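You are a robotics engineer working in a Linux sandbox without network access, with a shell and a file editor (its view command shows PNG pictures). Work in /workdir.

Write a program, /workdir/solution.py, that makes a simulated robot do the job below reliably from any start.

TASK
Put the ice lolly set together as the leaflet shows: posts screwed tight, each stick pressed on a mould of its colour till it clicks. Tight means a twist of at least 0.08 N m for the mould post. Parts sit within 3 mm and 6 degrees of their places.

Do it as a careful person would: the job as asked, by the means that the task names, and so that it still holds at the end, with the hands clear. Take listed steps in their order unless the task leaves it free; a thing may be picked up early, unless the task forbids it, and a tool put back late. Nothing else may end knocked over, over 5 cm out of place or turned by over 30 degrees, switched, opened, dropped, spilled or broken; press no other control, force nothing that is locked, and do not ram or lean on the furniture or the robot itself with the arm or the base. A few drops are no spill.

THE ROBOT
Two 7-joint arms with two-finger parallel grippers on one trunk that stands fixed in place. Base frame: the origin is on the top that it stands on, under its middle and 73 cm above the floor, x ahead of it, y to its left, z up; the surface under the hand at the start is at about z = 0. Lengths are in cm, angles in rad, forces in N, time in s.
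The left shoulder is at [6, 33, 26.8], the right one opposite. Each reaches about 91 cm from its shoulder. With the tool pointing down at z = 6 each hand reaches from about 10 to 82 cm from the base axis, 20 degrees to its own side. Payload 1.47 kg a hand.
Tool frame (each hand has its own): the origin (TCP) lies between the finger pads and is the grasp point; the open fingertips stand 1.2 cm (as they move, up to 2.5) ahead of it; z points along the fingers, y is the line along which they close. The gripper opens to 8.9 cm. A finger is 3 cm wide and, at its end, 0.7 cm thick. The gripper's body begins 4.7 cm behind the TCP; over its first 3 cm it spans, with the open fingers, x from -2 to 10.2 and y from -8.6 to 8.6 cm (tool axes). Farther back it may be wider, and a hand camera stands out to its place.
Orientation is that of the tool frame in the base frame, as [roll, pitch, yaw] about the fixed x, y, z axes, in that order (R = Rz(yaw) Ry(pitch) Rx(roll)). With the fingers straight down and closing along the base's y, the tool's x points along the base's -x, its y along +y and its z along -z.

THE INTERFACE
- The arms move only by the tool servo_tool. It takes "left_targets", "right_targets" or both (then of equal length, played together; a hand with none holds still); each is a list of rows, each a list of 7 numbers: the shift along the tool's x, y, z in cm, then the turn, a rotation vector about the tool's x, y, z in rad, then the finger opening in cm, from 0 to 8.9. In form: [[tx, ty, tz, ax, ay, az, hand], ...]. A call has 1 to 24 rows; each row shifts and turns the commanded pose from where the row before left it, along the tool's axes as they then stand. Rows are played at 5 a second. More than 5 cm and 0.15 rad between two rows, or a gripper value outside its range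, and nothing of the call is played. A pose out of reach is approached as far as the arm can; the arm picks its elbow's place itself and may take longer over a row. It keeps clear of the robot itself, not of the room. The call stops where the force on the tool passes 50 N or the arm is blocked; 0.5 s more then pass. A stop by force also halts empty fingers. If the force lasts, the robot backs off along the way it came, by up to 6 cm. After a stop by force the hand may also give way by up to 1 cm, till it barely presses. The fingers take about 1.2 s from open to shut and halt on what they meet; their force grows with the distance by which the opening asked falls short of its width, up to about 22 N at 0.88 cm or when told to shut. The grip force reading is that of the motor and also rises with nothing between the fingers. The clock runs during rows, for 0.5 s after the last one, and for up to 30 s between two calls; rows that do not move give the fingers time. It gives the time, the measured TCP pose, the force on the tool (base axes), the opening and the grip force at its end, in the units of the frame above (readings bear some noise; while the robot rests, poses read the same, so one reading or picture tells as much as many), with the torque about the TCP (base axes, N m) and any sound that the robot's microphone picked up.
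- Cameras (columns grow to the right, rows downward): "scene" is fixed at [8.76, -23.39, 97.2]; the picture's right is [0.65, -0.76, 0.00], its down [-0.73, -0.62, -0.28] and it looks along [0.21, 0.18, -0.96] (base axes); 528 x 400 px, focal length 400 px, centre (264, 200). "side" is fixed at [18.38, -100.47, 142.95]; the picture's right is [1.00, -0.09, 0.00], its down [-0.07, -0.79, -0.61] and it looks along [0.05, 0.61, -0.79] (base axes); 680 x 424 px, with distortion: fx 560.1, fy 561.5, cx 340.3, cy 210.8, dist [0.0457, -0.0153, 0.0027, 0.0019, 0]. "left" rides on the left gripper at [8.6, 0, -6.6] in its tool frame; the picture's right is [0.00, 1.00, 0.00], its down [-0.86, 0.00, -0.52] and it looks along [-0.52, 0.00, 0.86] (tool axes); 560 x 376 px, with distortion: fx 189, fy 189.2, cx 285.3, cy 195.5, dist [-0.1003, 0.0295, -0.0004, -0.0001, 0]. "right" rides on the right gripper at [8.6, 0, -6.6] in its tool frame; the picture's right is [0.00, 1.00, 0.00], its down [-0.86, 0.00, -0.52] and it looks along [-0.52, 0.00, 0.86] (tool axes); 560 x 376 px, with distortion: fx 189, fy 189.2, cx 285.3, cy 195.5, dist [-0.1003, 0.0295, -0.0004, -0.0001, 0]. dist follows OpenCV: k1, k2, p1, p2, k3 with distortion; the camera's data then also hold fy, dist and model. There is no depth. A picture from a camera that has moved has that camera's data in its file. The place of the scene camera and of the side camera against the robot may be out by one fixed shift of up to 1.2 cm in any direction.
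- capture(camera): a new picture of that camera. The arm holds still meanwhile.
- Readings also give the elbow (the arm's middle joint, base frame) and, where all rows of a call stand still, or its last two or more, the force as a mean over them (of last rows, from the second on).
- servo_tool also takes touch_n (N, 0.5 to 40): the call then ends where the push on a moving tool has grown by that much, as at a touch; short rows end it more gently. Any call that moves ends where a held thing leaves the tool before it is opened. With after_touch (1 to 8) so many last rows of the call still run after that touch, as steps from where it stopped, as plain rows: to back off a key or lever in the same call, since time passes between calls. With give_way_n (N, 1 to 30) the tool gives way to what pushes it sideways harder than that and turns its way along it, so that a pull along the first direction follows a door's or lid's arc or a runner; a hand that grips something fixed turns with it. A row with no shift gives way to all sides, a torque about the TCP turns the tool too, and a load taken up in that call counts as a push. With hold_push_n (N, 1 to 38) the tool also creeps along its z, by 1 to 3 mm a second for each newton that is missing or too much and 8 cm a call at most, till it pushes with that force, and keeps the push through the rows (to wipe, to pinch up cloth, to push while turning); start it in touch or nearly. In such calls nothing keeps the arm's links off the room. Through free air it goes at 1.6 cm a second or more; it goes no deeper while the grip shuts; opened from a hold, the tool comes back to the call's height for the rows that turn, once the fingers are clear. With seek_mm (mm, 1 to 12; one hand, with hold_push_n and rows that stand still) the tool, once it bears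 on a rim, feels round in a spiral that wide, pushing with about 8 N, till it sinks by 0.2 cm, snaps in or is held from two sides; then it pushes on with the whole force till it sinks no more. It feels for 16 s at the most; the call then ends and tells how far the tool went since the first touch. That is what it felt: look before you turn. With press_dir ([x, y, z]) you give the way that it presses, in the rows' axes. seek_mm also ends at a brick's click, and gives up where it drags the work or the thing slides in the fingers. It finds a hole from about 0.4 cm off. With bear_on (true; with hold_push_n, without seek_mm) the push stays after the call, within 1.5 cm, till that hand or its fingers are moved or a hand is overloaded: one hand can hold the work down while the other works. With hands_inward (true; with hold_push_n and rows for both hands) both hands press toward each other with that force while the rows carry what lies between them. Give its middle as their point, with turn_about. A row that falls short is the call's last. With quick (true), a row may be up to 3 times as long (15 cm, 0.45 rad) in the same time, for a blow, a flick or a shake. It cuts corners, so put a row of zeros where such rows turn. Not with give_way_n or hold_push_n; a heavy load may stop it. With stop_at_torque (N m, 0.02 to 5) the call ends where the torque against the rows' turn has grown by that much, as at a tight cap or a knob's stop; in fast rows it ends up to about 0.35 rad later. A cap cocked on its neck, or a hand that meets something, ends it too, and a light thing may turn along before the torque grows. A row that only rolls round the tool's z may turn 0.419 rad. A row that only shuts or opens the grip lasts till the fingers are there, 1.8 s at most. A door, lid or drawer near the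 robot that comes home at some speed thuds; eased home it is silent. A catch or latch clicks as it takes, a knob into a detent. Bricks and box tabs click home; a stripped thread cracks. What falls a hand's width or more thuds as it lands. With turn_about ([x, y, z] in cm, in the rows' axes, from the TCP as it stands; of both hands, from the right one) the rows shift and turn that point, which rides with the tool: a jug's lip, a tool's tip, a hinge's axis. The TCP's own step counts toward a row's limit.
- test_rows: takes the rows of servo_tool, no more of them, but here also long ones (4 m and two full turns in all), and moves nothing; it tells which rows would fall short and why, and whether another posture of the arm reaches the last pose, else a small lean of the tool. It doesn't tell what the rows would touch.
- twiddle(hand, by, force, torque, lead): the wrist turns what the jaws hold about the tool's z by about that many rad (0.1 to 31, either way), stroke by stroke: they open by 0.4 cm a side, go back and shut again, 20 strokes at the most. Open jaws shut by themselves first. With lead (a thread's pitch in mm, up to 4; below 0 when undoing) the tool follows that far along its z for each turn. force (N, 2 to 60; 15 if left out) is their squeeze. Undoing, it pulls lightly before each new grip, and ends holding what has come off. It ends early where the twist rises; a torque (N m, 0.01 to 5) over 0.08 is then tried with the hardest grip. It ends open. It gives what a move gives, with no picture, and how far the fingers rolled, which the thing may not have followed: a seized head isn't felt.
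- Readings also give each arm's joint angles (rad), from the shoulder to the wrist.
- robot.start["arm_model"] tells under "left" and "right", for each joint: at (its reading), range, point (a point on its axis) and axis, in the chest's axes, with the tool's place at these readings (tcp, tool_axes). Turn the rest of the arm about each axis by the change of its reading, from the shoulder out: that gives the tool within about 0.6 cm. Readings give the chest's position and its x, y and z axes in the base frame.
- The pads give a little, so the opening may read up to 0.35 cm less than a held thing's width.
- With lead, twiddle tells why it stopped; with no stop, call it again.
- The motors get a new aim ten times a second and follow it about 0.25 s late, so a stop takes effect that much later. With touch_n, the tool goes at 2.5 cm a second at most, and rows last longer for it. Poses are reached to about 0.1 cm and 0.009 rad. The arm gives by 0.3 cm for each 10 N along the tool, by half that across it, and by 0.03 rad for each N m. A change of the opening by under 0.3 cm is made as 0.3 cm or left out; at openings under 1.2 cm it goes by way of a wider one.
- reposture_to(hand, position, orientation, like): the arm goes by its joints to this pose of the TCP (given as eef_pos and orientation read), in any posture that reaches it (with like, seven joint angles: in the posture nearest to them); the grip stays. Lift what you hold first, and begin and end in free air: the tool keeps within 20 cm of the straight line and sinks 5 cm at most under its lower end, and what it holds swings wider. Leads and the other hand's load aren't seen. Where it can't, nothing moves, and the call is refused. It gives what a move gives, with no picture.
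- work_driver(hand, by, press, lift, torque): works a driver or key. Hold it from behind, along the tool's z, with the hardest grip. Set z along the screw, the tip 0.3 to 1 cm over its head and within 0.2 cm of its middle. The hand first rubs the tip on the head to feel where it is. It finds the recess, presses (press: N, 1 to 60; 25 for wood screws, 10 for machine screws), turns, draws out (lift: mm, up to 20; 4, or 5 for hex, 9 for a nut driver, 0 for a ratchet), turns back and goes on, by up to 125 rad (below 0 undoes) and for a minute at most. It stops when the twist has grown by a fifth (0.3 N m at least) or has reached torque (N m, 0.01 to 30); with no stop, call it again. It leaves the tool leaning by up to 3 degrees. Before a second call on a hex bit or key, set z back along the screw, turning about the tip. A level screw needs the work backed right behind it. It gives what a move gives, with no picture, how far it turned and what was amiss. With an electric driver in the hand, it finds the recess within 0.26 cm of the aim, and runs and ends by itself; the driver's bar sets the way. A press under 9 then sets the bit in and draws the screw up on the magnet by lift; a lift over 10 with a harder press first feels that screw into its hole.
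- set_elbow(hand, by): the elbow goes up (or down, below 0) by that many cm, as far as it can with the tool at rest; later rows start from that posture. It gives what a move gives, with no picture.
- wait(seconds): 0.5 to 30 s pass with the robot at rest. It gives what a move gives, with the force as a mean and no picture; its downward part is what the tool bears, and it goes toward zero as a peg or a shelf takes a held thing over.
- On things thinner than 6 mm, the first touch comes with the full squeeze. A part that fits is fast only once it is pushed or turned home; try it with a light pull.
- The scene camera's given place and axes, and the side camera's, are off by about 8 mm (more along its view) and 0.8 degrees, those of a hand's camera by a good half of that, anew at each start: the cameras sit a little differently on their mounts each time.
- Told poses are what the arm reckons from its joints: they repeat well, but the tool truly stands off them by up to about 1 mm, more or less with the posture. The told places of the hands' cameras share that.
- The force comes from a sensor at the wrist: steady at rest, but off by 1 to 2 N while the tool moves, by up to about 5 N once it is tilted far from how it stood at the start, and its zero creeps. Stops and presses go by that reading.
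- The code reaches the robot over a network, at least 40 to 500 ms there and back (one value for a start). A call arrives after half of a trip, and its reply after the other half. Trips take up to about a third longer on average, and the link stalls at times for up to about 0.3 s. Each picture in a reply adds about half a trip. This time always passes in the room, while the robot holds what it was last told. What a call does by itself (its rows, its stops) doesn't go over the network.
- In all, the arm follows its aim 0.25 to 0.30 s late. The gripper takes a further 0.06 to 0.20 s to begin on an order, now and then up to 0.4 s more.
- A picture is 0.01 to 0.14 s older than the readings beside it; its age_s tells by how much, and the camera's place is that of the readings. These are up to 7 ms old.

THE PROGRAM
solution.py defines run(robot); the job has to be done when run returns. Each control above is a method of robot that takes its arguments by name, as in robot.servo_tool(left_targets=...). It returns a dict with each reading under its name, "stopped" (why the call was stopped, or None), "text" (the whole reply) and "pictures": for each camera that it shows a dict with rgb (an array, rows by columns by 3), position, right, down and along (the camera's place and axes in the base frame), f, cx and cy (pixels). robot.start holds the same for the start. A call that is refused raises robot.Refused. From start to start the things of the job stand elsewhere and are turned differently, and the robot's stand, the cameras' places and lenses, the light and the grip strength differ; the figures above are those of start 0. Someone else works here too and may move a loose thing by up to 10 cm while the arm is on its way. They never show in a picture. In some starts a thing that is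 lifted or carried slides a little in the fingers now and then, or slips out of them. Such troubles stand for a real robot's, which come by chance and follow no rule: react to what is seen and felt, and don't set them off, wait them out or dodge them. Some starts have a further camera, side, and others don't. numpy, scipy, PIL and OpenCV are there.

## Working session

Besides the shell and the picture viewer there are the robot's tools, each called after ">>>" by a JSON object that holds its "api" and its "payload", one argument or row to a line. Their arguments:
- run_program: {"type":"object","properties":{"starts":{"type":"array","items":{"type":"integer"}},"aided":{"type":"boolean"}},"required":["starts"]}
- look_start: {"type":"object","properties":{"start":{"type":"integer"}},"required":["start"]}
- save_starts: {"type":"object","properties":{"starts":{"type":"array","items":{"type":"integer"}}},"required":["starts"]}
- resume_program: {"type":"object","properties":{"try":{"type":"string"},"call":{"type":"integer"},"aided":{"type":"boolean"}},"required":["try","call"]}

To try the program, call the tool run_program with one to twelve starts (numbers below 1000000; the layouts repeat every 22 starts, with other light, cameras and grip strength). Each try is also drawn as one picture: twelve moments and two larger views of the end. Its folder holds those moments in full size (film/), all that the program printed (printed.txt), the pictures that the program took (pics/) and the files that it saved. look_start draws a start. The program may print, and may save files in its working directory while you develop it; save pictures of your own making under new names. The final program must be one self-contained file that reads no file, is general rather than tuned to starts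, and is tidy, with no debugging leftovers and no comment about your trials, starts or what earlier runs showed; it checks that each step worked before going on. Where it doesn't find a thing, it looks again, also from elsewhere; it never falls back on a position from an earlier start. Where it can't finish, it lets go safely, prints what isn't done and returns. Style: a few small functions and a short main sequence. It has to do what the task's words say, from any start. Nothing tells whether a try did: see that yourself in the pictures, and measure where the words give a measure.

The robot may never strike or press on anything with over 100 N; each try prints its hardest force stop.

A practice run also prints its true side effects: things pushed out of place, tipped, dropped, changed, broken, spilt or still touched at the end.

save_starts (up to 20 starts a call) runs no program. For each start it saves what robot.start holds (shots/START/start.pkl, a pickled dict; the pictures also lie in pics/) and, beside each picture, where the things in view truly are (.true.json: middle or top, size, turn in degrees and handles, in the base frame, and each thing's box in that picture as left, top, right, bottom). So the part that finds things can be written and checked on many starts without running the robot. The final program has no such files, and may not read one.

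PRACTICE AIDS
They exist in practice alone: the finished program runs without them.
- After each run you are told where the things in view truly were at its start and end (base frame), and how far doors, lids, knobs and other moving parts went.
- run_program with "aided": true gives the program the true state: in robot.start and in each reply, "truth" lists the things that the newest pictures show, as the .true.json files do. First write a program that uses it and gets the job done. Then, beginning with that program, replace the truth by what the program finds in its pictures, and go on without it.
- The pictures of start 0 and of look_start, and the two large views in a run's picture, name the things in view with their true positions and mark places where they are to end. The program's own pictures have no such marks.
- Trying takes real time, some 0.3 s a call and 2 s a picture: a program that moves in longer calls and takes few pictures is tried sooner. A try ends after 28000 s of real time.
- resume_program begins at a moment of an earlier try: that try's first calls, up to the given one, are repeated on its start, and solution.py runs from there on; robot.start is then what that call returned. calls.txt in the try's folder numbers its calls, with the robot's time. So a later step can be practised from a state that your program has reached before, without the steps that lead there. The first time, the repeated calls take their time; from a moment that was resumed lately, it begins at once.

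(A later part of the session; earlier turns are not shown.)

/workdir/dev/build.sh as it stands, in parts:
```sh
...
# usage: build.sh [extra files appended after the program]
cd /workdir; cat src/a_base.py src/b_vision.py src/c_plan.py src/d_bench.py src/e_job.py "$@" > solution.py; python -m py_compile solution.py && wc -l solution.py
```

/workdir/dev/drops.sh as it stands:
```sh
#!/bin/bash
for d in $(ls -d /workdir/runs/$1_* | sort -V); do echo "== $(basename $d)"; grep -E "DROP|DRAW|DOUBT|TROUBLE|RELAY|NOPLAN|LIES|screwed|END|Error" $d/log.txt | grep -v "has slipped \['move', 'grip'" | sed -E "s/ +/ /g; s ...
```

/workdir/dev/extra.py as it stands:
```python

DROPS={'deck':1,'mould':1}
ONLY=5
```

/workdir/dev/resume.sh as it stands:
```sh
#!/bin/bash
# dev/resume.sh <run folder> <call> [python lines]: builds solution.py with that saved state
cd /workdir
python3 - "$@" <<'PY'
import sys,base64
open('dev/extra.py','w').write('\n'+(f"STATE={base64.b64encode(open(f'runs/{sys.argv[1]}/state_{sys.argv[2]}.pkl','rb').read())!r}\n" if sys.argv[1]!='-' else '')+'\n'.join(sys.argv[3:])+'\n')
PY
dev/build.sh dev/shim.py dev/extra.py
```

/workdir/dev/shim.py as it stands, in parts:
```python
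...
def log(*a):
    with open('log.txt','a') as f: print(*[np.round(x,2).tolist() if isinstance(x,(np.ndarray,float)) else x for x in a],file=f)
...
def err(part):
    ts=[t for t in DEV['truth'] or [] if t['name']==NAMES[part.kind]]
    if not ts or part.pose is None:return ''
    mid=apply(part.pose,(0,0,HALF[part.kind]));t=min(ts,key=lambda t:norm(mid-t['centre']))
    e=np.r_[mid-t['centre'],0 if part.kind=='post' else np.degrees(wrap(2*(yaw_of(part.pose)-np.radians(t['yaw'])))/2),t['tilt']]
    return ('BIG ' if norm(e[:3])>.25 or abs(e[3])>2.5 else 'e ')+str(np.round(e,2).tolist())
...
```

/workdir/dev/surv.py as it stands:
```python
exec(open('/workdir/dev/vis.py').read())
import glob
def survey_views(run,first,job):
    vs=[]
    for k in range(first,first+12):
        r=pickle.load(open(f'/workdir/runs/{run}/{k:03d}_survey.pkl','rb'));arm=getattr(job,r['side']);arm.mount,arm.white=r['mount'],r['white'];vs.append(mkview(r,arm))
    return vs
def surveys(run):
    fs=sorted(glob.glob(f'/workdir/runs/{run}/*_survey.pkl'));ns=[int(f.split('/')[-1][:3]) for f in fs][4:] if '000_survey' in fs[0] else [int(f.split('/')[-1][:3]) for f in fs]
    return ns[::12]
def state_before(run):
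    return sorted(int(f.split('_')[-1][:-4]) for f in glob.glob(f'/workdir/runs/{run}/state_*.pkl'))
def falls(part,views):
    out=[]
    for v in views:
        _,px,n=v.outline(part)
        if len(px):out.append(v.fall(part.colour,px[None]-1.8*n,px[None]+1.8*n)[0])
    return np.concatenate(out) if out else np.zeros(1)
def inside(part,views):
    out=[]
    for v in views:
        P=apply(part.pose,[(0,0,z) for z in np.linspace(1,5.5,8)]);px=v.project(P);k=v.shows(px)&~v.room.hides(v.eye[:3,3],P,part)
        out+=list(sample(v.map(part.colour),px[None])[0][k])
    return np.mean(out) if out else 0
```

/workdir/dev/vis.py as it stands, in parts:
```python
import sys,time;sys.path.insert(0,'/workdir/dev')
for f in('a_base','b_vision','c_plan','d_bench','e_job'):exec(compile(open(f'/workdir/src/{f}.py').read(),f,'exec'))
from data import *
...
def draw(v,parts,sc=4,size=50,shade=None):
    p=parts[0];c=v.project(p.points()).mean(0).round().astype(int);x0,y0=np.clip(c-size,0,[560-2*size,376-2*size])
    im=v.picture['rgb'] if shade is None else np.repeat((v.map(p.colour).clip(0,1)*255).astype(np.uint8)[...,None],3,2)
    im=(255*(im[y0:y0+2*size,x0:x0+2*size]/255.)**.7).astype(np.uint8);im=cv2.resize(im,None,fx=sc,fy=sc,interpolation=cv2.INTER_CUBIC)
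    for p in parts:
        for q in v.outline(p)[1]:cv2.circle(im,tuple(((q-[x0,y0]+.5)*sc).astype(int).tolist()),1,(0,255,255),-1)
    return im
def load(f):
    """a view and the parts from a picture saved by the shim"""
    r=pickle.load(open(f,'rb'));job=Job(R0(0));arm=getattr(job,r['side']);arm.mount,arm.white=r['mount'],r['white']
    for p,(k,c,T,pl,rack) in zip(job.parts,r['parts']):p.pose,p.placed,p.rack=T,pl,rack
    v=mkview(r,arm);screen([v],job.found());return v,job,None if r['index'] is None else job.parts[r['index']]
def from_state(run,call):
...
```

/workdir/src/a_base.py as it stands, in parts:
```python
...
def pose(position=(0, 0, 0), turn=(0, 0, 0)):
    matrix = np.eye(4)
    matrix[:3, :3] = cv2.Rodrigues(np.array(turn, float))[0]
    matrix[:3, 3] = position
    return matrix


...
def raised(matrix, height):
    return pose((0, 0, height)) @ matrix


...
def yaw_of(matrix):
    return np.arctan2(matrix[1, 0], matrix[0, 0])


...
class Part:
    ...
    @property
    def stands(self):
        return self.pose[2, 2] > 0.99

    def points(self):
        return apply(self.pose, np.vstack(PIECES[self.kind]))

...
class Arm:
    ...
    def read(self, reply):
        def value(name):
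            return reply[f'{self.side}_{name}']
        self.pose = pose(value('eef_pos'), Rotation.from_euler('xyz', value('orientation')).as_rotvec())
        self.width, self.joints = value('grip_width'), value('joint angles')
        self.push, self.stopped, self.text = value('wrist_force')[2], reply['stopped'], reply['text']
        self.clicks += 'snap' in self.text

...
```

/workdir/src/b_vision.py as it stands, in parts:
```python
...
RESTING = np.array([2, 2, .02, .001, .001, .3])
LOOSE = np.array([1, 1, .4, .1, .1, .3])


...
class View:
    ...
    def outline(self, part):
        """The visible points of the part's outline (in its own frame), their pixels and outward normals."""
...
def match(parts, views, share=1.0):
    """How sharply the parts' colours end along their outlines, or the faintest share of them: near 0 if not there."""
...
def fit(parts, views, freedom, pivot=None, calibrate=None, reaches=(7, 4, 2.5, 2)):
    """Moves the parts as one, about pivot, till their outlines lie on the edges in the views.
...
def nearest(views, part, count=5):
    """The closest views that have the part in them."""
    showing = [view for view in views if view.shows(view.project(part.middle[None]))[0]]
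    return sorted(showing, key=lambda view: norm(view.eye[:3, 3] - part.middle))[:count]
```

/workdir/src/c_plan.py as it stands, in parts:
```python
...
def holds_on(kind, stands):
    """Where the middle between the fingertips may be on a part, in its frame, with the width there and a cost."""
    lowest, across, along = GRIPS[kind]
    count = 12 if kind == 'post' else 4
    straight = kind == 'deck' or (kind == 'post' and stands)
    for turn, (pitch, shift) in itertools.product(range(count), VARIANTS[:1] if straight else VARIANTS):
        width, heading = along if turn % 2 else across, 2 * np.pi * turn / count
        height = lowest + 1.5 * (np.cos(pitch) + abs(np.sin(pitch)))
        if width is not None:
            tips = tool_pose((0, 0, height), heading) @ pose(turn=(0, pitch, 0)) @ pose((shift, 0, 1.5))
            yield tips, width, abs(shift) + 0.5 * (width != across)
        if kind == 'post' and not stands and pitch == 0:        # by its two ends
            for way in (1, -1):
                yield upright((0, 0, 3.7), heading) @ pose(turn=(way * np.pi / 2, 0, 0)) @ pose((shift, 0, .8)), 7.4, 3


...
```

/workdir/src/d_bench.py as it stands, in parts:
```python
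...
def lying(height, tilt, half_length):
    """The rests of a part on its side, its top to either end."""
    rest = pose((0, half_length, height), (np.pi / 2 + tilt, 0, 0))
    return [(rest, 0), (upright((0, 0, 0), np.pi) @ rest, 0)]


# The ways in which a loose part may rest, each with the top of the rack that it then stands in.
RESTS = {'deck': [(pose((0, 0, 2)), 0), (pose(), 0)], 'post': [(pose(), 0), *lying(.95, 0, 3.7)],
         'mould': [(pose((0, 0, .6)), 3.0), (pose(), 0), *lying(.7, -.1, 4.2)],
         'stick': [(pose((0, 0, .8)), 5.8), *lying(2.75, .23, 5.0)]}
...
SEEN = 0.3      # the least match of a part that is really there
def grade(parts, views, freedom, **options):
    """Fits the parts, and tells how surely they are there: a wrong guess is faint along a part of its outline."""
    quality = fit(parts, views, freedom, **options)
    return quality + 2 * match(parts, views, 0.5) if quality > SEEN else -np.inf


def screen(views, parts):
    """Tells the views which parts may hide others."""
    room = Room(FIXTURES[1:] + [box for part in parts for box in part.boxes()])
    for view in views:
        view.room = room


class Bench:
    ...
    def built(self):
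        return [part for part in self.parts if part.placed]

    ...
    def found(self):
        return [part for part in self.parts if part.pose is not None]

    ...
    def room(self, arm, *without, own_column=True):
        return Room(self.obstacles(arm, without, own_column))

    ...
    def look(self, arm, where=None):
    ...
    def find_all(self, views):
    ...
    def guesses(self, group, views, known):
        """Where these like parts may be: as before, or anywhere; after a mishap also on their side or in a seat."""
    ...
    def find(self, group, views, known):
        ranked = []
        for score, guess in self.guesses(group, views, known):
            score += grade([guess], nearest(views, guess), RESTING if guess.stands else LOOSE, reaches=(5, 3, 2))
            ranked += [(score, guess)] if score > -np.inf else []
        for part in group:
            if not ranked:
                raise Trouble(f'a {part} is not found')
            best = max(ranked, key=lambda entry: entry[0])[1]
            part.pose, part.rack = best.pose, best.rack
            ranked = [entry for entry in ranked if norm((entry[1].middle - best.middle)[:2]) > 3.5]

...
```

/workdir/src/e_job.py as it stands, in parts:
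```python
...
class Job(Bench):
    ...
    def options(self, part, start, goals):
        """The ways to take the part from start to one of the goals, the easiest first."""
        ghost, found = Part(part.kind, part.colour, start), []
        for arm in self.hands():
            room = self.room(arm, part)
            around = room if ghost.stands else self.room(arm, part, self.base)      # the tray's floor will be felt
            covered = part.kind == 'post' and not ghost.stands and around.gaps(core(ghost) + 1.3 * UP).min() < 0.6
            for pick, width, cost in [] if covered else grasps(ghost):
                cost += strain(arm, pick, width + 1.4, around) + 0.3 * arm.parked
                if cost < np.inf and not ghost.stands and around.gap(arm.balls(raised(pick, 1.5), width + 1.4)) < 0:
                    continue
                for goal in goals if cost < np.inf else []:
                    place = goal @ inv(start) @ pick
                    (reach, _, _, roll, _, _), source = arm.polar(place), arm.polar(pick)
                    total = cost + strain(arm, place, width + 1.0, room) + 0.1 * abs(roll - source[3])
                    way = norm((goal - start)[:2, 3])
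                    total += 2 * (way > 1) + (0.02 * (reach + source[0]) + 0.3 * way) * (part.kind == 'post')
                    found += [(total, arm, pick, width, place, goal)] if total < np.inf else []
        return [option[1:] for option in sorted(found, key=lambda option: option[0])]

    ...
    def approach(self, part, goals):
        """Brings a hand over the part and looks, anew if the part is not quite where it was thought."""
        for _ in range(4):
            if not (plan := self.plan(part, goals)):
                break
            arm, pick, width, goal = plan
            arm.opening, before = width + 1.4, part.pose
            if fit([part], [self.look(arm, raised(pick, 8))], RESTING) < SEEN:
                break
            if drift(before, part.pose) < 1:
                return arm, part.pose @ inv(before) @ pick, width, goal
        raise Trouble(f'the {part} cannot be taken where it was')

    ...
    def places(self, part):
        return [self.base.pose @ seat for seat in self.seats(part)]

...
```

View /workdir/v/a.png

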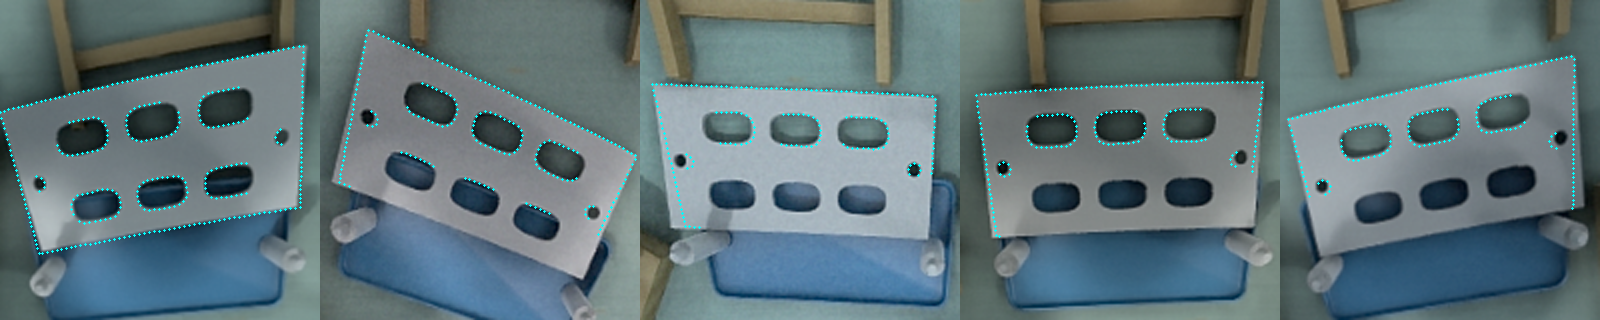

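```bash
cd /workdir; python - <<'EOF'
def sub(f,a,b):
    s=open(f'src/{f}.py').read();assert s.count(a)==1,(f,a);open(f'src/{f}.py','w').write(s.replace(a,b))
sub('a_base',"""    def stands(self):
        return self.pose[2, 2] > 0.99
""","""    def stands(self):
        \"\"\"Whether it is upright; of the deck, whether it is borne clear of the table.\"\"\"
        return self.points()[:, 2].min() > 1.7 if self.kind == 'deck' else self.pose[2, 2] > 0.99
""")
sub('b_vision',"LOOSE = np.array([1, 1, .4, .1, .1, .3])\n","ROUND = np.array([2, 2, .02, .001, .001, .001])\nLOOSE = np.array([1, 1, .4, .1, .1, .3])\n")
sub('c_plan',"""    count = 12 if kind == 'post' else 4
""","""    lowest = 0.35 if kind == 'deck' and not stands else lowest      # the base's rim may lie right under it
    count = 12 if kind == 'post' else 4
""")
sub('d_bench',"""RESTS = {'deck': [(pose((0, 0, 2)), 0), (pose(), 0)], 'post': [(pose(), 0), *lying(.95, 0, 3.7)],
""","""RESTS = {'deck': [(pose((0, 0, height)), 0) for height in (2, 1, 0)], 'post': [(pose(), 0), *lying(.95, 0, 3.7)],
""")
sub('d_bench',"""        ranked = []
        for score, guess in self.guesses(group, views, known):
            score += grade([guess], nearest(views, guess), RESTING if guess.stands else LOOSE, reaches=(5, 3, 2))
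""","""        ranked, askew = [], self.pending and group == [self.pending[0]] == [self.deck]
        for score, guess in self.guesses(group, views, known):
            freedom = LOOSE if askew or not guess.stands else RESTING
            score += grade([guess], nearest(views, guess), freedom, reaches=(9, 5, 3, 2) if askew else (5, 3, 2))
""")
sub('e_job',"""            room = self.room(arm, part)
            around = room if ghost.stands else self.room(arm, part, self.base)      # the tray's floor will be felt
""","""            room, around = self.room(arm, part), self.room(arm, part, self.base)    # the tray's floor will be felt
""")
sub('e_job',"""            if fit([part], [self.look(arm, raised(pick, 8))], RESTING) < SEEN:
""","""            freedom = ROUND if part.kind == 'post' and part.stands else RESTING
            if fit([part], [self.look(arm, raised(pick, 8))], freedom) < SEEN:
""")
EOF
cat > dev/s12.py <<'EOF'
exec(open('/workdir/dev/surv.py').read())
ims=[]
for n in (106,107,108,109,110,111):
    run=f'059_start{n}';c=state_before(run);job=from_state(run,c[3] if n==106 else c[-1]);views=survey_views(run,surveys(run)[0 if n==106 else -1],job);p=job.deck
    p.pose=from_state(run,c[0]).deck.pose;screen(views,job.found());job.find_all(views)
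    t=[t for v in views for t in v.r['truth'] if t['name']=='mould deck'][0]
    print(n,'true',t['centre'],t['yaw'],t['tilt'],'est',p.middle,np.degrees(yaw_of(p.pose)).round(),np.degrees(np.arccos(p.pose[2,2])).round(1),p.stands,len(job.options(p,p.pose,job.places(p))),err(job.base,[t for v in views for t in v.r['truth']]))
EOF
python dev/s12.py
```

```text
106 true [36.6, -12.3, 2.2] -86.0 0 est [ 36.63 -12.27   2.1 ] 94.0 0.3 True 8 [ 0.12 -0.02  0.02 -0.12]
107 true [32.7, 0.0, 1.9] -80.0 7 est [32.62  0.03  1.86] 100.0 7.5 False 8 [-0.05  0.13  0.06 -0.1 ]
108 true [31.4, 2.0, 1.1] -111.0 10 est [31.33  2.09  1.16] 69.0 9.6 False 8 [-0.02  0.09  0.04  0.44]
109 true [32.0, -9.9, 1.3] -94.0 11 est [31.92 -9.92  1.26] 86.0 11.5 False 8 [ 0.07 -0.08  0.06  0.44]
110 true [32.7, -0.3, 1.2] -87.0 11 est [32.84 -0.28  1.19] 93.0 10.2 False 8 [-0.02 -0.08 -0.05  0.28]
111 true [32.9, -0.7, 1.3] -79.0 11 est [32.87 -0.7   1.15] 101.0 10.9 False 8 [-0.06  0.05 -0.06 -0.44]
```

```bash
cd /workdir; python - <<'EOF'
s=open('src/d_bench.py').read()
s=s.replace("ranked, askew = [], self.pending and group == [self.pending[0]] == [self.deck]","ranked, askew = [], self.deck in group and self.pending and self.pending[0] is self.deck")
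open('src/d_bench.py','w').write(s)
EOF
dev/resume.sh - - "DROPS={'deck':1,'stick':1}" "ONLY=11"
```

```text
1386 solution.py
```

>>> {"api": "run_program", "payload": {
  "starts": [107,108,109,110,111],
  "aided": true
}}

```text
start 107: the program ran to its end; ended at 764 s after 441 calls; force stops 0; side effects: lolly deck is still touched; picture: runs/060_start107/film.png
truly, at the start (base frame, cm): mould base middle [24.3, -0.8, 1.0], turned -90.0 degrees; mould deck middle [40.7, -1.0, 2.2], turned -81.0 degrees; lolly mould middle [21.2, 19.9, 4.8], turned -102.0 degrees; lolly mould middle [29.0, 27.4, 4.8], turned -102.0 degrees; lolly mould middle [23.1, 28.6, 4.8], turned -102.0 degrees; lolly mould middle [32.9, 17.3, 4.8], turned -102.0 degrees; lolly mould middle [34.9, 26.1, 4.8], turned -102.0 degrees; lolly mould middle [27.1, 18.6, 4.8], turned -102.0 degrees; mould post middle [44.7, 21.1, 3.7], turned 108.0 degrees; mould post middle [38.3, -16.4, 3.7], turned 84.0 degrees; lolly stick middle [30.9, -23.3, 5.9], turned -66.0 degrees; lolly stick middle [29.0, -33.9, 5.9], turned -66.0 degrees; lolly stick middle [34.5, -31.5, 5.9], turned -66.0 degrees; lolly stick middle [19.9, -28.1, 5.9], turned -66.0 degrees; lolly stick middle [23.5, -36.3, 5.9], turned -66.0 degrees; lolly stick middle [25.4, -25.7, 5.9], turned -66.0 degrees
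truly, at the end (base frame, cm): mould base middle [25.3, -0.7, 1.0], turned -85.0 degrees; mould deck middle [25.3, -0.8, 7.2], turned -85.0 degrees; lolly mould middle [27.3, 5.0, 5.6], turned -84.0 degrees; lolly mould middle [22.2, 4.6, 5.6], turned -85.0 degrees; lolly mould middle [27.9, -0.6, 5.6], turned -85.0 degrees; lolly mould middle [22.6, -1.0, 5.6], turned -85.0 degrees; lolly mould middle [23.2, -6.6, 5.6], turned -84.0 degrees; lolly mould middle [28.4, -6.1, 5.6], turned -85.0 degrees; mould post middle [24.4, 9.1, 4.5], turned 90.0 degrees; mould post middle [26.1, -10.6, 4.5], turned 96.0 degrees; lolly stick middle [30.9, -23.3, 5.9], turned -66.0 degrees; lolly stick middle [29.0, -33.9, 5.9], turned -66.0 degrees; lolly stick middle [34.5, -31.5, 5.9], turned -66.0 degrees; lolly stick middle [24.4, -20.5, 2.6], turned 36.0 degrees; lolly stick middle [28.4, -6.0, 9.3], turned -85.0 degrees; lolly stick middle [23.2, -6.7, 9.3], turned -84.0 degrees

start 108: the program ran to its end; ended at 911 s after 571 calls; force stops 0; side effects: none; picture: runs/060_start108/film.png
truly, at the start (base frame, cm): mould base middle [23.9, 2.8, 1.0], turned -120.0 degrees; mould deck middle [43.4, -1.5, 2.2], turned -94.0 degrees; lolly mould middle [16.4, 23.5, 4.8], turned -92.0 degrees; lolly mould middle [22.7, 32.3, 4.8], turned -92.0 degrees; lolly mould middle [16.7, 32.5, 4.8], turned -92.0 degrees; lolly mould middle [28.4, 23.1, 4.8], turned -92.0 degrees; lolly mould middle [28.7, 32.1, 4.8], turned -92.0 degrees; lolly mould middle [22.4, 23.3, 4.8], turned -92.0 degrees; mould post middle [40.8, 13.8, 3.7], turned 53.0 degrees; mould post middle [48.3, -18.6, 3.7], turned 76.0 degrees; lolly stick middle [29.3, -23.3, 5.9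], turned -58.0 degrees; lolly stick middle [29.0, -34.1, 5.9], turned -58.0 degrees; lolly stick middle [34.1, -31.0, 5.9], turned -58.0 degrees; lolly stick middle [19.1, -29.7, 5.9], turned -58.0 degrees; lolly stick middle [23.9, -37.3, 5.9], turned -58.0 degrees; lolly stick middle [24.2, -26.5, 5.9], turned -58.0 degrees
truly, at the end (base frame, cm): mould base middle [24.4, 3.2, 1.0], turned -115.0 degrees; mould deck middle [24.4, 3.2, 7.2], turned -115.0 degrees; lolly mould middle [24.4, 9.4, 5.6], turned -116.0 degrees; lolly mould middle [29.1, 7.2, 5.6], turned -116.0 degrees; lolly mould middle [26.8, 2.2, 5.6], turned -118.0 degrees; lolly mould middle [22.0, 4.5, 5.6], turned -116.0 degrees; lolly mould middle [19.5, -0.7, 5.6], turned -115.0 degrees; lolly mould middle [24.3, -2.9, 5.6], turned -116.0 degrees; mould post middle [28.7, 12.2, 4.5], turned 56.0 degrees; mould post middle [20.2, -5.7, 4.5], turned 142.0 degrees; lolly stick middle [29.3, -23.3, 5.9], turned -58.0 degrees; lolly stick middle [29.0, -34.1, 5.9], turned -58.0 degrees; lolly stick middle [34.1, -31.0, 5.9], turned -58.0 degrees; lolly stick middle [23.4, 1.5, 10.1], turned -121.0 degrees; lolly stick middle [23.9, -37.3, 5.9], turned -58.0 degrees; lolly stick middle [24.2, -26.5, 5.9], turned -58.0 degrees
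Stopped, as a yellow stick is not found. Not in place: orange stick, orange stick, yellow stick, yellow stick, purple stick, purple stick

start 109: the program ran to its end; ended at 861 s after 509 calls; force stops 0; side effects: none; picture: runs/060_start109/film.png
truly, at the start (base frame, cm): mould base middle [24.6, -11.4, 1.0], turned -99.0 degrees; mould deck middle [42.4, -9.9, 2.2], turned -93.0 degrees; lolly mould middle [15.4, 15.0, 4.8], turned -127.0 degrees; lolly mould middle [25.6, 18.6, 4.8], turned -127.0 degrees; lolly mould middle [20.8, 22.2, 4.8], turned -127.0 degrees; lolly mould middle [24.9, 7.8, 4.8], turned -127.0 degrees; lolly mould middle [30.4, 15.0, 4.8], turned -127.0 degrees; lolly mould middle [20.2, 11.4, 4.8], turned -127.0 degrees; mould post middle [43.3, 10.7, 3.7], turned 117.0 degrees; mould post middle [47.5, -29.0, 3.7], turned 120.0 degrees; lolly stick middle [33.9, -30.8, 5.9], turned -76.0 degrees; lolly stick middle [30.3, -40.9, 5.9], turned -76.0 degrees; lolly stick middle [36.1, -39.5, 5.9], turned -76.0 degrees; lolly stick middle [22.3, -33.7, 5.9], turned -76.0 degrees; lolly stick middle [24.5, -42.4, 5.9], turned -76.0 degrees; lolly stick middle [28.1, -32.2, 5.9], turned -76.0 degrees
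truly, at the end (base frame, cm): mould base middle [25.8, -11.7, 1.0], turned -93.0 degrees; mould deck middle [25.9, -11.8, 7.2], turned -93.0 degrees; lolly mould middle [28.8, -6.4, 5.6], turned -93.0 degrees; lolly mould middle [23.6, -6.1, 5.6], turned -93.0 degrees; lolly mould middle [28.5, -12.0, 5.6], turned -93.0 degrees; lolly mould middle [23.2, -11.6, 5.6], turned -93.0 degrees; lolly mould middle [23.0, -17.3, 5.6], turned -93.0 degrees; lolly mould middle [28.1, -17.5, 5.6], turned -93.0 degrees; mould post middle [26.4, -1.8, 4.5], turned 100.0 degrees; mould post middle [25.3, -21.6, 4.5], turned 137.0 degrees; lolly stick middle [33.9, -30.8, 5.9], turned -76.0 degrees; lolly stick middle [30.3, -40.9, 5.9], turned -76.0 degrees; lolly stick middle [36.1, -39.5, 5.9], turned -76.0 degrees; lolly stick middle [28.2, -21.0, 1.8], turned -34.0 degrees; lolly stick middle [24.5, -42.4, 5.9], turned -76.0 degrees; lolly stick middle [28.1, -32.2, 5.9], turned -77.0 degrees
Stopped, as a yellow stick is not found. Not in place: orange stick, orange stick, yellow stick, yellow stick, purple stick, purple stick

start 110: the program ran to its end; ended at 661 s after 460 calls; force stops 0; side effects: lolly deck is still touched; picture: runs/060_start110/film.png
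truly, at the start (base frame, cm): mould base middle [27.8, -0.9, 1.0], turned -95.0 degrees; mould deck middle [42.8, -1.6, 2.2], turned -88.0 degrees; lolly mould middle [23.6, 18.7, 4.8], turned -85.0 degrees; lolly mould middle [28.8, 28.2, 4.8], turned -85.0 degrees; lolly mould middle [22.8, 27.7, 4.8], turned -85.0 degrees; lolly mould middle [35.5, 19.7, 4.8], turned -85.0 degrees; lolly mould middle [34.8, 28.7, 4.8], turned -85.0 degrees; lolly mould middle [29.6, 19.2, 4.8], turned -85.0 degrees; mould post middle [41.3, 19.7, 3.7], turned 81.0 degrees; mould post middle [36.2, -17.5, 3.7], turned 120.0 degrees; lolly stick middle [30.3, -24.1, 5.9], turned -86.0 degrees; lolly stick middle [25.0, -33.6, 5.9], turned -86.0 degrees; lolly stick middle [31.0, -33.1, 5.9], turned -86.0 degrees; lolly stick middle [18.4, -25.0, 5.9], turned -86.0 degrees; lolly stick middle [19.1, -34.0, 5.9], turned -86.0 degrees; lolly stick middle [24.4, -24.6, 5.9], turned -86.0 degrees
truly, at the end (base frame, cm): mould base middle [28.4, -1.3, 1.0], turned -89.0 degrees; mould deck middle [28.4, -1.4, 7.2], turned -90.0 degrees; lolly mould middle [31.1, 4.2, 5.6], turned -90.0 degrees; lolly mould middle [25.9, 4.3, 5.6], turned -90.0 degrees; lolly mould middle [31.0, -1.5, 5.6], turned -90.0 degrees; lolly mould middle [25.9, -1.4, 5.6], turned -90.0 degrees; lolly mould middle [25.8, -7.1, 5.6], turned -90.0 degrees; lolly mould middle [31.0, -6.8, 5.6], turned -90.0 degrees; mould post middle [28.3, 8.6, 4.5], turned 67.0 degrees; mould post middle [28.5, -11.2, 4.5], turned 169.0 degrees; lolly stick middle [30.3, -24.1, 5.9], turned -86.0 degrees; lolly stick middle [25.0, -33.6, 5.9], turned -86.0 degrees; lolly stick middle [31.0, -33.1, 5.9], turned -86.0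 degrees; lolly stick middle [31.0, -1.5, 9.3], turned -90.0 degrees; lolly stick middle [31.0, -6.9, 9.3], turned -89.0 degrees; lolly stick middle [24.4, -24.6, 5.9], turned -86.0 degrees

start 111: the program ran to its end; ended at 543 s after 292 calls; force stops 0; side effects: none; picture: runs/060_start111/film.png
truly, at the start (base frame, cm): mould base middle [29.6, -0.7, 1.0], turned -88.0 degrees; mould deck middle [43.0, -1.0, 2.2], turned -90.0 degrees; lolly mould middle [15.8, 18.5, 4.8], turned -93.0 degrees; lolly mould middle [22.3, 27.2, 4.8], turned -93.0 degrees; lolly mould middle [16.3, 27.5, 4.8], turned -93.0 degrees; lolly mould middle [27.8, 17.8, 4.8], turned -93.0 degrees; lolly mould middle [28.3, 26.8, 4.8], turned -93.0 degrees; lolly mould middle [21.8, 18.2, 4.8], turned -93.0 degrees; mould post middle [34.7, 25.7, 3.7], turned 90.0 degrees; mould post middle [43.7, -19.3, 3.7], turned 122.0 degrees; lolly stick middle [30.3, -18.5, 5.9], turned -71.0 degrees; lolly stick middle [27.6, -29.0, 5.9], turned -71.0 degrees; lolly stick middle [33.2, -27.0, 5.9], turned -71.0 degrees; lolly stick middle [18.9, -22.5, 5.9], turned -71.0 degrees; lolly stick middle [21.9, -31.0, 5.9], turned -71.0 degrees; lolly stick middle [24.6, -20.5, 5.9], turned -71.0 degrees
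truly, at the end (base frame, cm): mould base middle [30.5, -0.6, 1.0], turned -80.0 degrees; mould deck middle [31.3, -0.5, 7.8], turned -85.0 degrees; lolly mould middle [15.8, 18.5, 4.8], turned -93.0 degrees; lolly mould middle [22.3, 27.2, 4.8], turned -93.0 degrees; lolly mould middle [16.3, 27.5, 4.8], turned -93.0 degrees; lolly mould middle [27.8, 17.8, 4.8], turned -93.0 degrees; lolly mould middle [28.3, 26.8, 4.8], turned -93.0 degrees; lolly mould middle [21.8, 18.2, 4.8], turned -93.0 degrees; mould post middle [28.8, 9.1, 4.5], turned 53.0 degrees; mould post middle [32.2, -10.4, 4.5], turned 118.0 degrees; lolly stick middle [30.3, -18.5, 5.9], turned -71.0 degrees; lolly stick middle [27.6, -29.0, 5.9], turned -71.0 degrees; lolly stick middle [33.2, -27.0, 5.9], turned -71.0 degrees; lolly stick middle [18.9, -22.5, 5.9], turned -71.0 degrees; lolly stick middle [21.9, -31.0, 5.9], turned -71.0 degrees; lolly stick middle [24.6, -20.5, 5.9], turned -71.0 degrees
Stopped, as the blue base is not found. Not in place: white deck, orange mould, orange mould, yellow mould, yellow mould, purple mould, purple mould, orange stick, orange stick, yellow stick, yellow stick, purple stick, purple stick
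```

```bash
cd /workdir; dev/drops.sh 060 900
```

```text
== 060_start107
 screwed 18.89| screwed 18.82| DROP white deck 0.42 [27.88, 0.21, 11.87]| white deck [33.66, 0.28, 1.86] 99 LIES| DROP yellow stick 0.46 [27.06, -17.9, 18.77]| yellow stick [24.28, -20.58, 2.4] 125 LIES| NOPLAN4| NOPLAN4|END 762.9 cpu 28.82
== 060_start108
 screwed 18.88| screwed 18.97| DROP white deck 0.62 [24.57, 3.25, 11.67]| white deck [31.25, 2.21, 1.2] 67 LIES| TROUBLE 348.2 the white deck has slipped ['travel', 'move', 'play', 'servo']| white deck [31.24, 1.67, 1.72] 66 LIES| TROUBLE 474.8 the white deck is not found ['enter', 'line_up', 'track', 'find_set']| DOUBT 71 e [-0.09, -0.1, -0.03, 0.42, 0.0]| DOUBT 73 e [-0.15, -0.02, -0.02, -0.38, 0.0]| DROP yellow stick 0.81 [26.35, 1.72, 21.99]| TROUBLE 758.9 a yellow stick is not found ['attempt', 'survey', 'find_all', 'find']| TROUBLE 804.9 a yellow stick is not found ['attempt', 'survey', 'find_all', 'find']| TROUBLE 854.4 a yellow stick is not found ['attempt', 'survey', 'find_all', 'find']| TROUBLE 899.3 a yellow stick is not found ['attempt', 'survey', 'find_all', 'find']| TROUBLE 899.3 a yellow stick is not found ['_run_code', '<module>', 'run', 'attempt']|END 911.3 cpu 61.77
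== 060_start109
 screwed 18.92| screwed 18.9| DROP white deck 0.3 [28.56, -10.56, 11.86]| white deck [34.09, -9.6, 1.81] 82 LIES| DROP yellow stick 0.49 [28.08, -24.85, 19.09]| TROUBLE 644.3 a yellow stick is not found ['attempt', 'survey', 'find_all', 'find']| TROUBLE 731.6 the yellow stick is not in the fingers ['attempt', 'mount', 'take', 'pinch']| TROUBLE 798.3 a yellow stick is not found ['attempt', 'survey', 'find_all', 'find']| TROUBLE 849.7 a yellow stick is not found ['attempt', 'survey', 'find_all', 'find']| TROUBLE 849.7 a yellow stick is not found ['_run_code', '<module>', 'run', 'attempt']|END 861.0 cpu 40.87
== 060_start110
 screwed 18.86| DOUBT 18 e [-0.0, 0.04, -0.01, -0.33, 0.0]| screwed 18.89| DROP white deck 0.49 [28.2, -1.17, 11.6]| white deck [35.48, -0.91, 1.9] 87 LIES| DROP purple stick 0.16 [19.12, -34.6, 21.98]|END 661.0 cpu 27.33
== 060_start111
 screwed 18.91| DOUBT 18 e [0.07, -0.01, 0.02, 0.39, 0.0]| screwed 18.84| DROP white deck 0.95 [30.46, -0.55, 11.7]| TROUBLE 390.2 the blue base is not found ['attempt', 'survey', 'find_all', 'find_set']| TROUBLE 437.4 the blue base is not found ['attempt', 'survey', 'find_all', 'find_set']| TROUBLE 486.9 the blue base is not found ['attempt', 'survey', 'find_all', 'find_set']| TROUBLE 534.5 the blue base is not found ['attempt', 'survey', 'find_all', 'find_set']| TROUBLE 534.5 the blue base is not found ['_run_code', '<module>', 'run', 'attempt']|END 542.6 cpu 7.8
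```

```bash
cd /workdir; python - <<'EOF'
import glob,re,collections
n=collections.Counter();ev=[]
for f in sorted(glob.glob('runs/0[2-6]*/log.txt')):
    kind=None;k=0;L=open(f).read().split('\n')
    for i,l in enumerate(L):
        m=re.match(r't [\d.]+ (\w+) call',l)
        if m:kind=m[1]
        if 'gripped' in l:n[kind]+=1;k+=1
        m=re.search(r'fit regard \d+ q ([\d.]+) d ([\d.]+) (.*)',l)
        if m and float(m[2])>(.6 if kind=='deck' else .38):ev.append((f[5:-8],kind,k,'slide',m[1],m[2],m[3][:40]))
        if 'TROUBLE' in l and re.search('slip|lost|left the',l) and 'DROP' not in L[i-1]:ev.append((f[5:-8],kind,k,l.strip()[:60]))
print(n)
for e in ev:print(*e)
EOF
sed -n '/DROP white/,/DOUBT/p' runs/060_start108/log.txt | cut -c1-150 | grep -v reposture | head -50
```

```text
Counter({None: 473, 'post': 138, 'mould': 124, 'stick': 86, 'deck': 34})
029_start29 None 2 TROUBLE 180.7 the right arm was halted: stopped in row 12 (r
029_start35 None 15 slide 0.33 0.43 e [-0.01, 0.08, 0.09, 0.62, 0.0]
029_start38 None 6 slide 0.5 0.46 e [-0.02, 0.12, 0.12, -0.93, 0.0]
030_start44 None 6 slide 0.45 0.51 BIG [0.03, -0.02, 0.25, -0.26, 0.0]
030_start48 None 11 slide 0.37 0.51 e [-0.08, -0.03, 0.11, 0.21, 1.0]
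030_start50 None 11 slide 0.4 0.55 e [0.09, -0.07, 0.03, -0.1, 1.0]
030_start53 None 11 slide 0.39 0.58 e [-0.01, -0.09, 0.02, 0.15, 1.0]
030_start62 None 3 slide 0.61 0.54 e [-0.02, -0.04, -0.01, 0.15, 0.0]
037_start56 post 1 TROUBLE 145.2 the right arm was halted: stopped in row 7 (ri
042_start56 deck 5 TROUBLE 485.8 the white deck has slipped ['travel', 'move', 
043_start56 post 1 TROUBLE 152.3 the right arm was halted: stopped in row 1 (ri
044_start56 post 1 TROUBLE 117.2 the grey post has slipped ['travel', 'move', '
046_start51 post 1 TROUBLE 104.4 the grey post has slipped ['travel', 'move', '
048_start77 post 2 slide 0.5 0.59 e [-0.07, -0.05, 0.19, 0.0, 0.0]
049_start78 post 2 TROUBLE 219.3 the grey post has slipped ['travel', 'move', '
049_start78 post 3 TROUBLE 304.6 the grey post has slipped ['travel', 'move', '
057_start100 post 1 slide 0.49 0.49 BIG [-0.11, -0.02, 0.51, 0.0, 1.0]
060_start108 deck 4 TROUBLE 348.2 the white deck has slipped ['travel', 'move', 
   DROP white deck 0.62 [24.57, 3.25, 11.67]
   TROUBLE 273.1 the white deck has slipped ['move', 'grip', 'play', 'servo']
survey 321.6 cpu 10.7 pic 32
      white deck [31.25, 2.21, 1.2] 67 LIES
t 321.6 deck call 198
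  plan white deck right 2.9 [43.44, 0.94, 3.78, 0.24, 0.08, 0.18] [40.7, 1.1, 9.93, 0.06, -0.0, 0.0]
   fit approach 32 q 0.66 d 0.15 e [-0.01, -0.04, 0.01, 0.32, 11.0]
   gripped 2.79
   STOP 348.2 servo_tool stopped in row 4 (right hand): the held thing left the tool; the commanded pose is now the measured one
   TROUBLE 348.2 the white deck has slipped ['travel', 'move', 'play', 'servo']
survey 389.9 cpu 10.8 pic 46
      white deck [31.24, 1.67, 1.72] 66 LIES
t 389.9 deck call 239
  plan white deck right 2.9 [42.8, 0.95, 4.34, 0.2, -0.02, -0.08] [40.71, 1.12, 9.93, 0.02, -0.0, 0.0]
   fit approach 46 q 0.72 d 0.14 e [0.05, -0.01, 0.02, -0.39, 4.0]
   gripped 2.79
   fit track 47 q 0.76 d 0.0 e [0.1, 0.09, 0.07, -0.47, 0.0]
   fit regard 48 q 0.34 d 0.11 e [0.04, 0.04, 0.1, 0.39, 0.0]
   lower 2.4 True [0.0, 0.1, 0.27] 0.3 
   fit track 49 q 0.52 d 0.01 e [-0.07, 0.03, 0.05, -0.53, 0.0]
t 424.6 mould call 259
  plan yellow mould left 4.05 [10.91, -0.06, 9.9, 0.02, 0.01, 0.35] [37.21, -0.98, 10.81, 0.53, 0.15, 0.32]
   fit approach 50 q 0.72 d 0.36 e [-0.14, -0.05, 0.0, 2.44, 0.0]
   gripped 4.04
   fit regard 51 q 0.68 d 0.11 BIG [-0.25, 0.08, -0.09, 1.87, 0.0]
   fit track 51 q 0.56 d 0.13 e [-0.06, 0.03, 0.03, -0.52, 0.0]
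   lower 7.3 True [0.02, -0.21, -0.11] 0.0 
   fit track 52 q 0.62 d 0.02 e [0.01, -0.1, -0.0, 0.5, 0.0]
t 455.9 mould call 279
    set_elbow left [-0.223, -0.024, 1.101, 2.178, 0.173, 1.293, 0.365]
   STOP 457.3 set_elbow reach
    set_elbow left [-0.223, -0.024, 1.101, 2.178, 0.173, 1.293, 0.365]
   STOP 458.7 set_elbow reach
  plan orange mould left 2.3 [14.26, -0.76, 10.01, 2.29, 0.35, -0.01] [30.06, -0.92, 10.85, 2.04, 0.31, -0.15]
   fit approach 53 q 0.65 d 0.04 e [-0.08, 0.0, -0.0, -0.3, 0.0]
   gripped 2.24
   fit regard 54 q 0.41 d 0.36 e [0.02, 0.05, 0.19, 0.29, 2.0]
   TROUBLE 474.8 the white deck is not found ['enter', 'line_up', 'track', 'find_set']
   lower 7.0 True [9.35, 13.3, -0.95] -0.1 
survey 530.9 cpu 10.72 pic 68
      orange mould [22.58, 32.22, 4.8] 89 
      orange mould [16.32, 23.7, 4.8] 89 
      yellow mould [28.29, 23.09, 4.8] 89 
      purple mould [22.31, 23.32, 4.8] 89 
      purple mould [28.57, 32.02, 4.8] 89 
t 530.9 mould call 329
  plan orange mould left 2.3 [14.12, -0.75, 10.01, 2.31, 0.35, -0.01] [30.0, -0.92, 10.83, 2.04, 0.31, -0.15]
   fit approach 68 q 0.63 d 0.31 e [-0.1, 0.08, 0.0, -0.27, 0.0]
   gripped 2.24
   fit regard 69 q 0.38 d 0.05 e [-0.02, 0.05, 0.08, -0.34, 0.0]
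```

```bash
cd /workdir; ls runs/060_start108 | grep -E "^05[3-6]"; cat > dev/s13.py <<'EOF'
exec(open('/workdir/dev/surv.py').read())
ims=[]
for f in ('060_start108/054_line_up.pkl','060_start108/055_track.pkl'):
    v,job,p=load('/workdir/runs/'+f);b=job.built();print(err(job.deck,v.r['truth']),[(str(x),round(float(match([x],[v])),2),len(v.outline(x)[0])) for x in b],match(b,[v]),match(b,[v],1/3),v.arm.white)
    ims.append(np.vstack([draw(v,b[1:]+b[:1],2.0 and 2,130),draw(v,b[1:2],2,130,True)]))
cv2.imwrite('/workdir/v/a.png',np.hstack(ims)[...,::-1])
EOF
python dev/s13.py
```

```text
053_approach.pkl
054_line_up.pkl
055_track.pkl
056_survey.pkl
[0.01 0.01 0.05 0.5 ] [('blue base', -0.1, 30), ('white deck', 0.43, 186), ('yellow mould', 0.47, 20), ('grey post', 0.0, 0), ('grey post', 0.1, 3)] 0.39219467644029715 -0.008649793143073717 [163.47 162.05 166.44]
[-0.11  0.02  0.04  0.36] [('blue base', -0.01, 20), ('white deck', 0.43, 114), ('yellow mould', 0.4, 11), ('grey post', 0.0, 0), ('grey post', 0.0, 0)] 0.4080434829229489 0.05104726616222904 [163.47 162.05 166.44]
```

View /workdir/v/a.png

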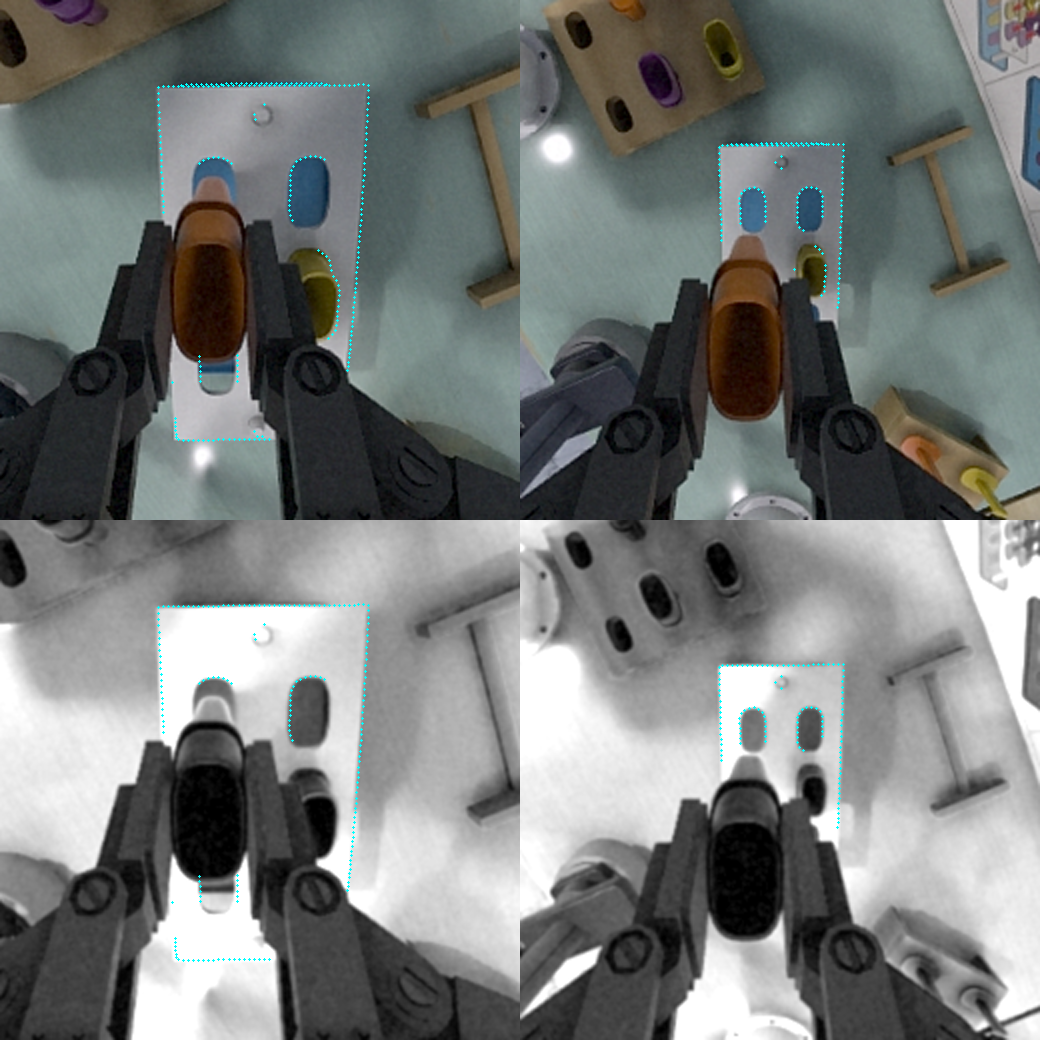

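```bash
cd /workdir; python - <<'EOF'
import glob,re,collections,numpy as np
q=collections.defaultdict(list)
for f in sorted(glob.glob('runs/0[3-6]*/log.txt')):
    kind=None
    for l in open(f):
        m=re.match(r't [\d.]+ (\w+) call',l)
        if m:kind=m[1]
        m=re.search(r'fit (\w+) \d+ q ([-\d.]+) d',l)
        if m and (kind or m[1]=='calibrate'):q[m[1],kind if m[1]!='calibrate' else ''].append((float(m[2]),f[5:-8]))
for k,v in sorted(q.items()):
    v.sort();print(k,len(v),'median',v[len(v)//2][0],[f'{a}:{b[-3:]}' for a,b in v[:6]])
EOF
grep -h "fit calibrate" runs/060_start108/log.txt | cut -c1-70
```

```text
('approach', 'deck') 34 median 0.81 ['0.66:108', '0.7:107', '0.7:107', '0.72:108', '0.72:108', '0.72:108']
('approach', 'mould') 126 median 0.67 ['0.42:t46', '0.43:107', '0.45:110', '0.5:102', '0.53:t55', '0.53:103']
('approach', 'post') 150 median 0.75 ['0.5:t76', '0.53:t72', '0.54:t57', '0.54:t57', '0.55:t74', '0.56:t51']
('approach', 'stick') 87 median 0.69 ['0.33:109', '0.53:108', '0.56:103', '0.6:t57', '0.6:109', '0.61:t57']
('calibrate', '') 248 median 0.77 ['0.44:t52', '0.5:t62', '0.57:t67', '0.59:t70', '0.6:104', '0.6:108']
('regard', 'deck') 21 median 0.6 ['0.34:108', '0.42:105', '0.5:102', '0.54:t52', '0.56:t57', '0.56:t56']
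('regard', 'mould') 117 median 0.5 ['0.28:t52', '0.28:109', '0.29:t57', '0.31:105', '0.32:t52', '0.32:t52']
('regard', 'post') 91 median 0.55 ['0.22:t56', '0.25:t56', '0.31:t56', '0.32:102', '0.34:t46', '0.35:t54']
('regard', 'stick') 76 median 0.39 ['0.2:t57', '0.24:101', '0.25:103', '0.26:101', '0.26:103', '0.26:103']
('track', 'deck') 53 median 0.78 ['0.52:108', '0.55:103', '0.62:105', '0.63:102', '0.66:t56', '0.66:107']
('track', 'mould') 231 median 0.7 ['0.36:108', '0.44:105', '0.47:105', '0.5:108', '0.52:105', '0.54:105']
('track', 'post') 172 median 0.74 ['0.32:t56', '0.36:t56', '0.37:t56', '0.42:t56', '0.44:t69', '0.46:t69']
('track', 'stick') 152 median 0.62 ['0.48:103', '0.49:103', '0.5:t57', '0.5:t57', '0.5:102', '0.52:t57']
   fit calibrate 3 q 0.6 d 0.0 BIG [-0.14, -0.68, 0.0, 0.64, 0.0]
   fit calibrate 7 q 0.7 d 0.75 e [0.07, 0.0, 0.0, 0.4, 0.0]
   fit calibrate 7 q 0.79 d 0.52 BIG [0.28, 0.44, 0.01, 0.7, 0.0]
   fit calibrate 11 q 1.01 d 0.56 e [-0.07, 0.06, 0.01, 0.34, 0.0]
```

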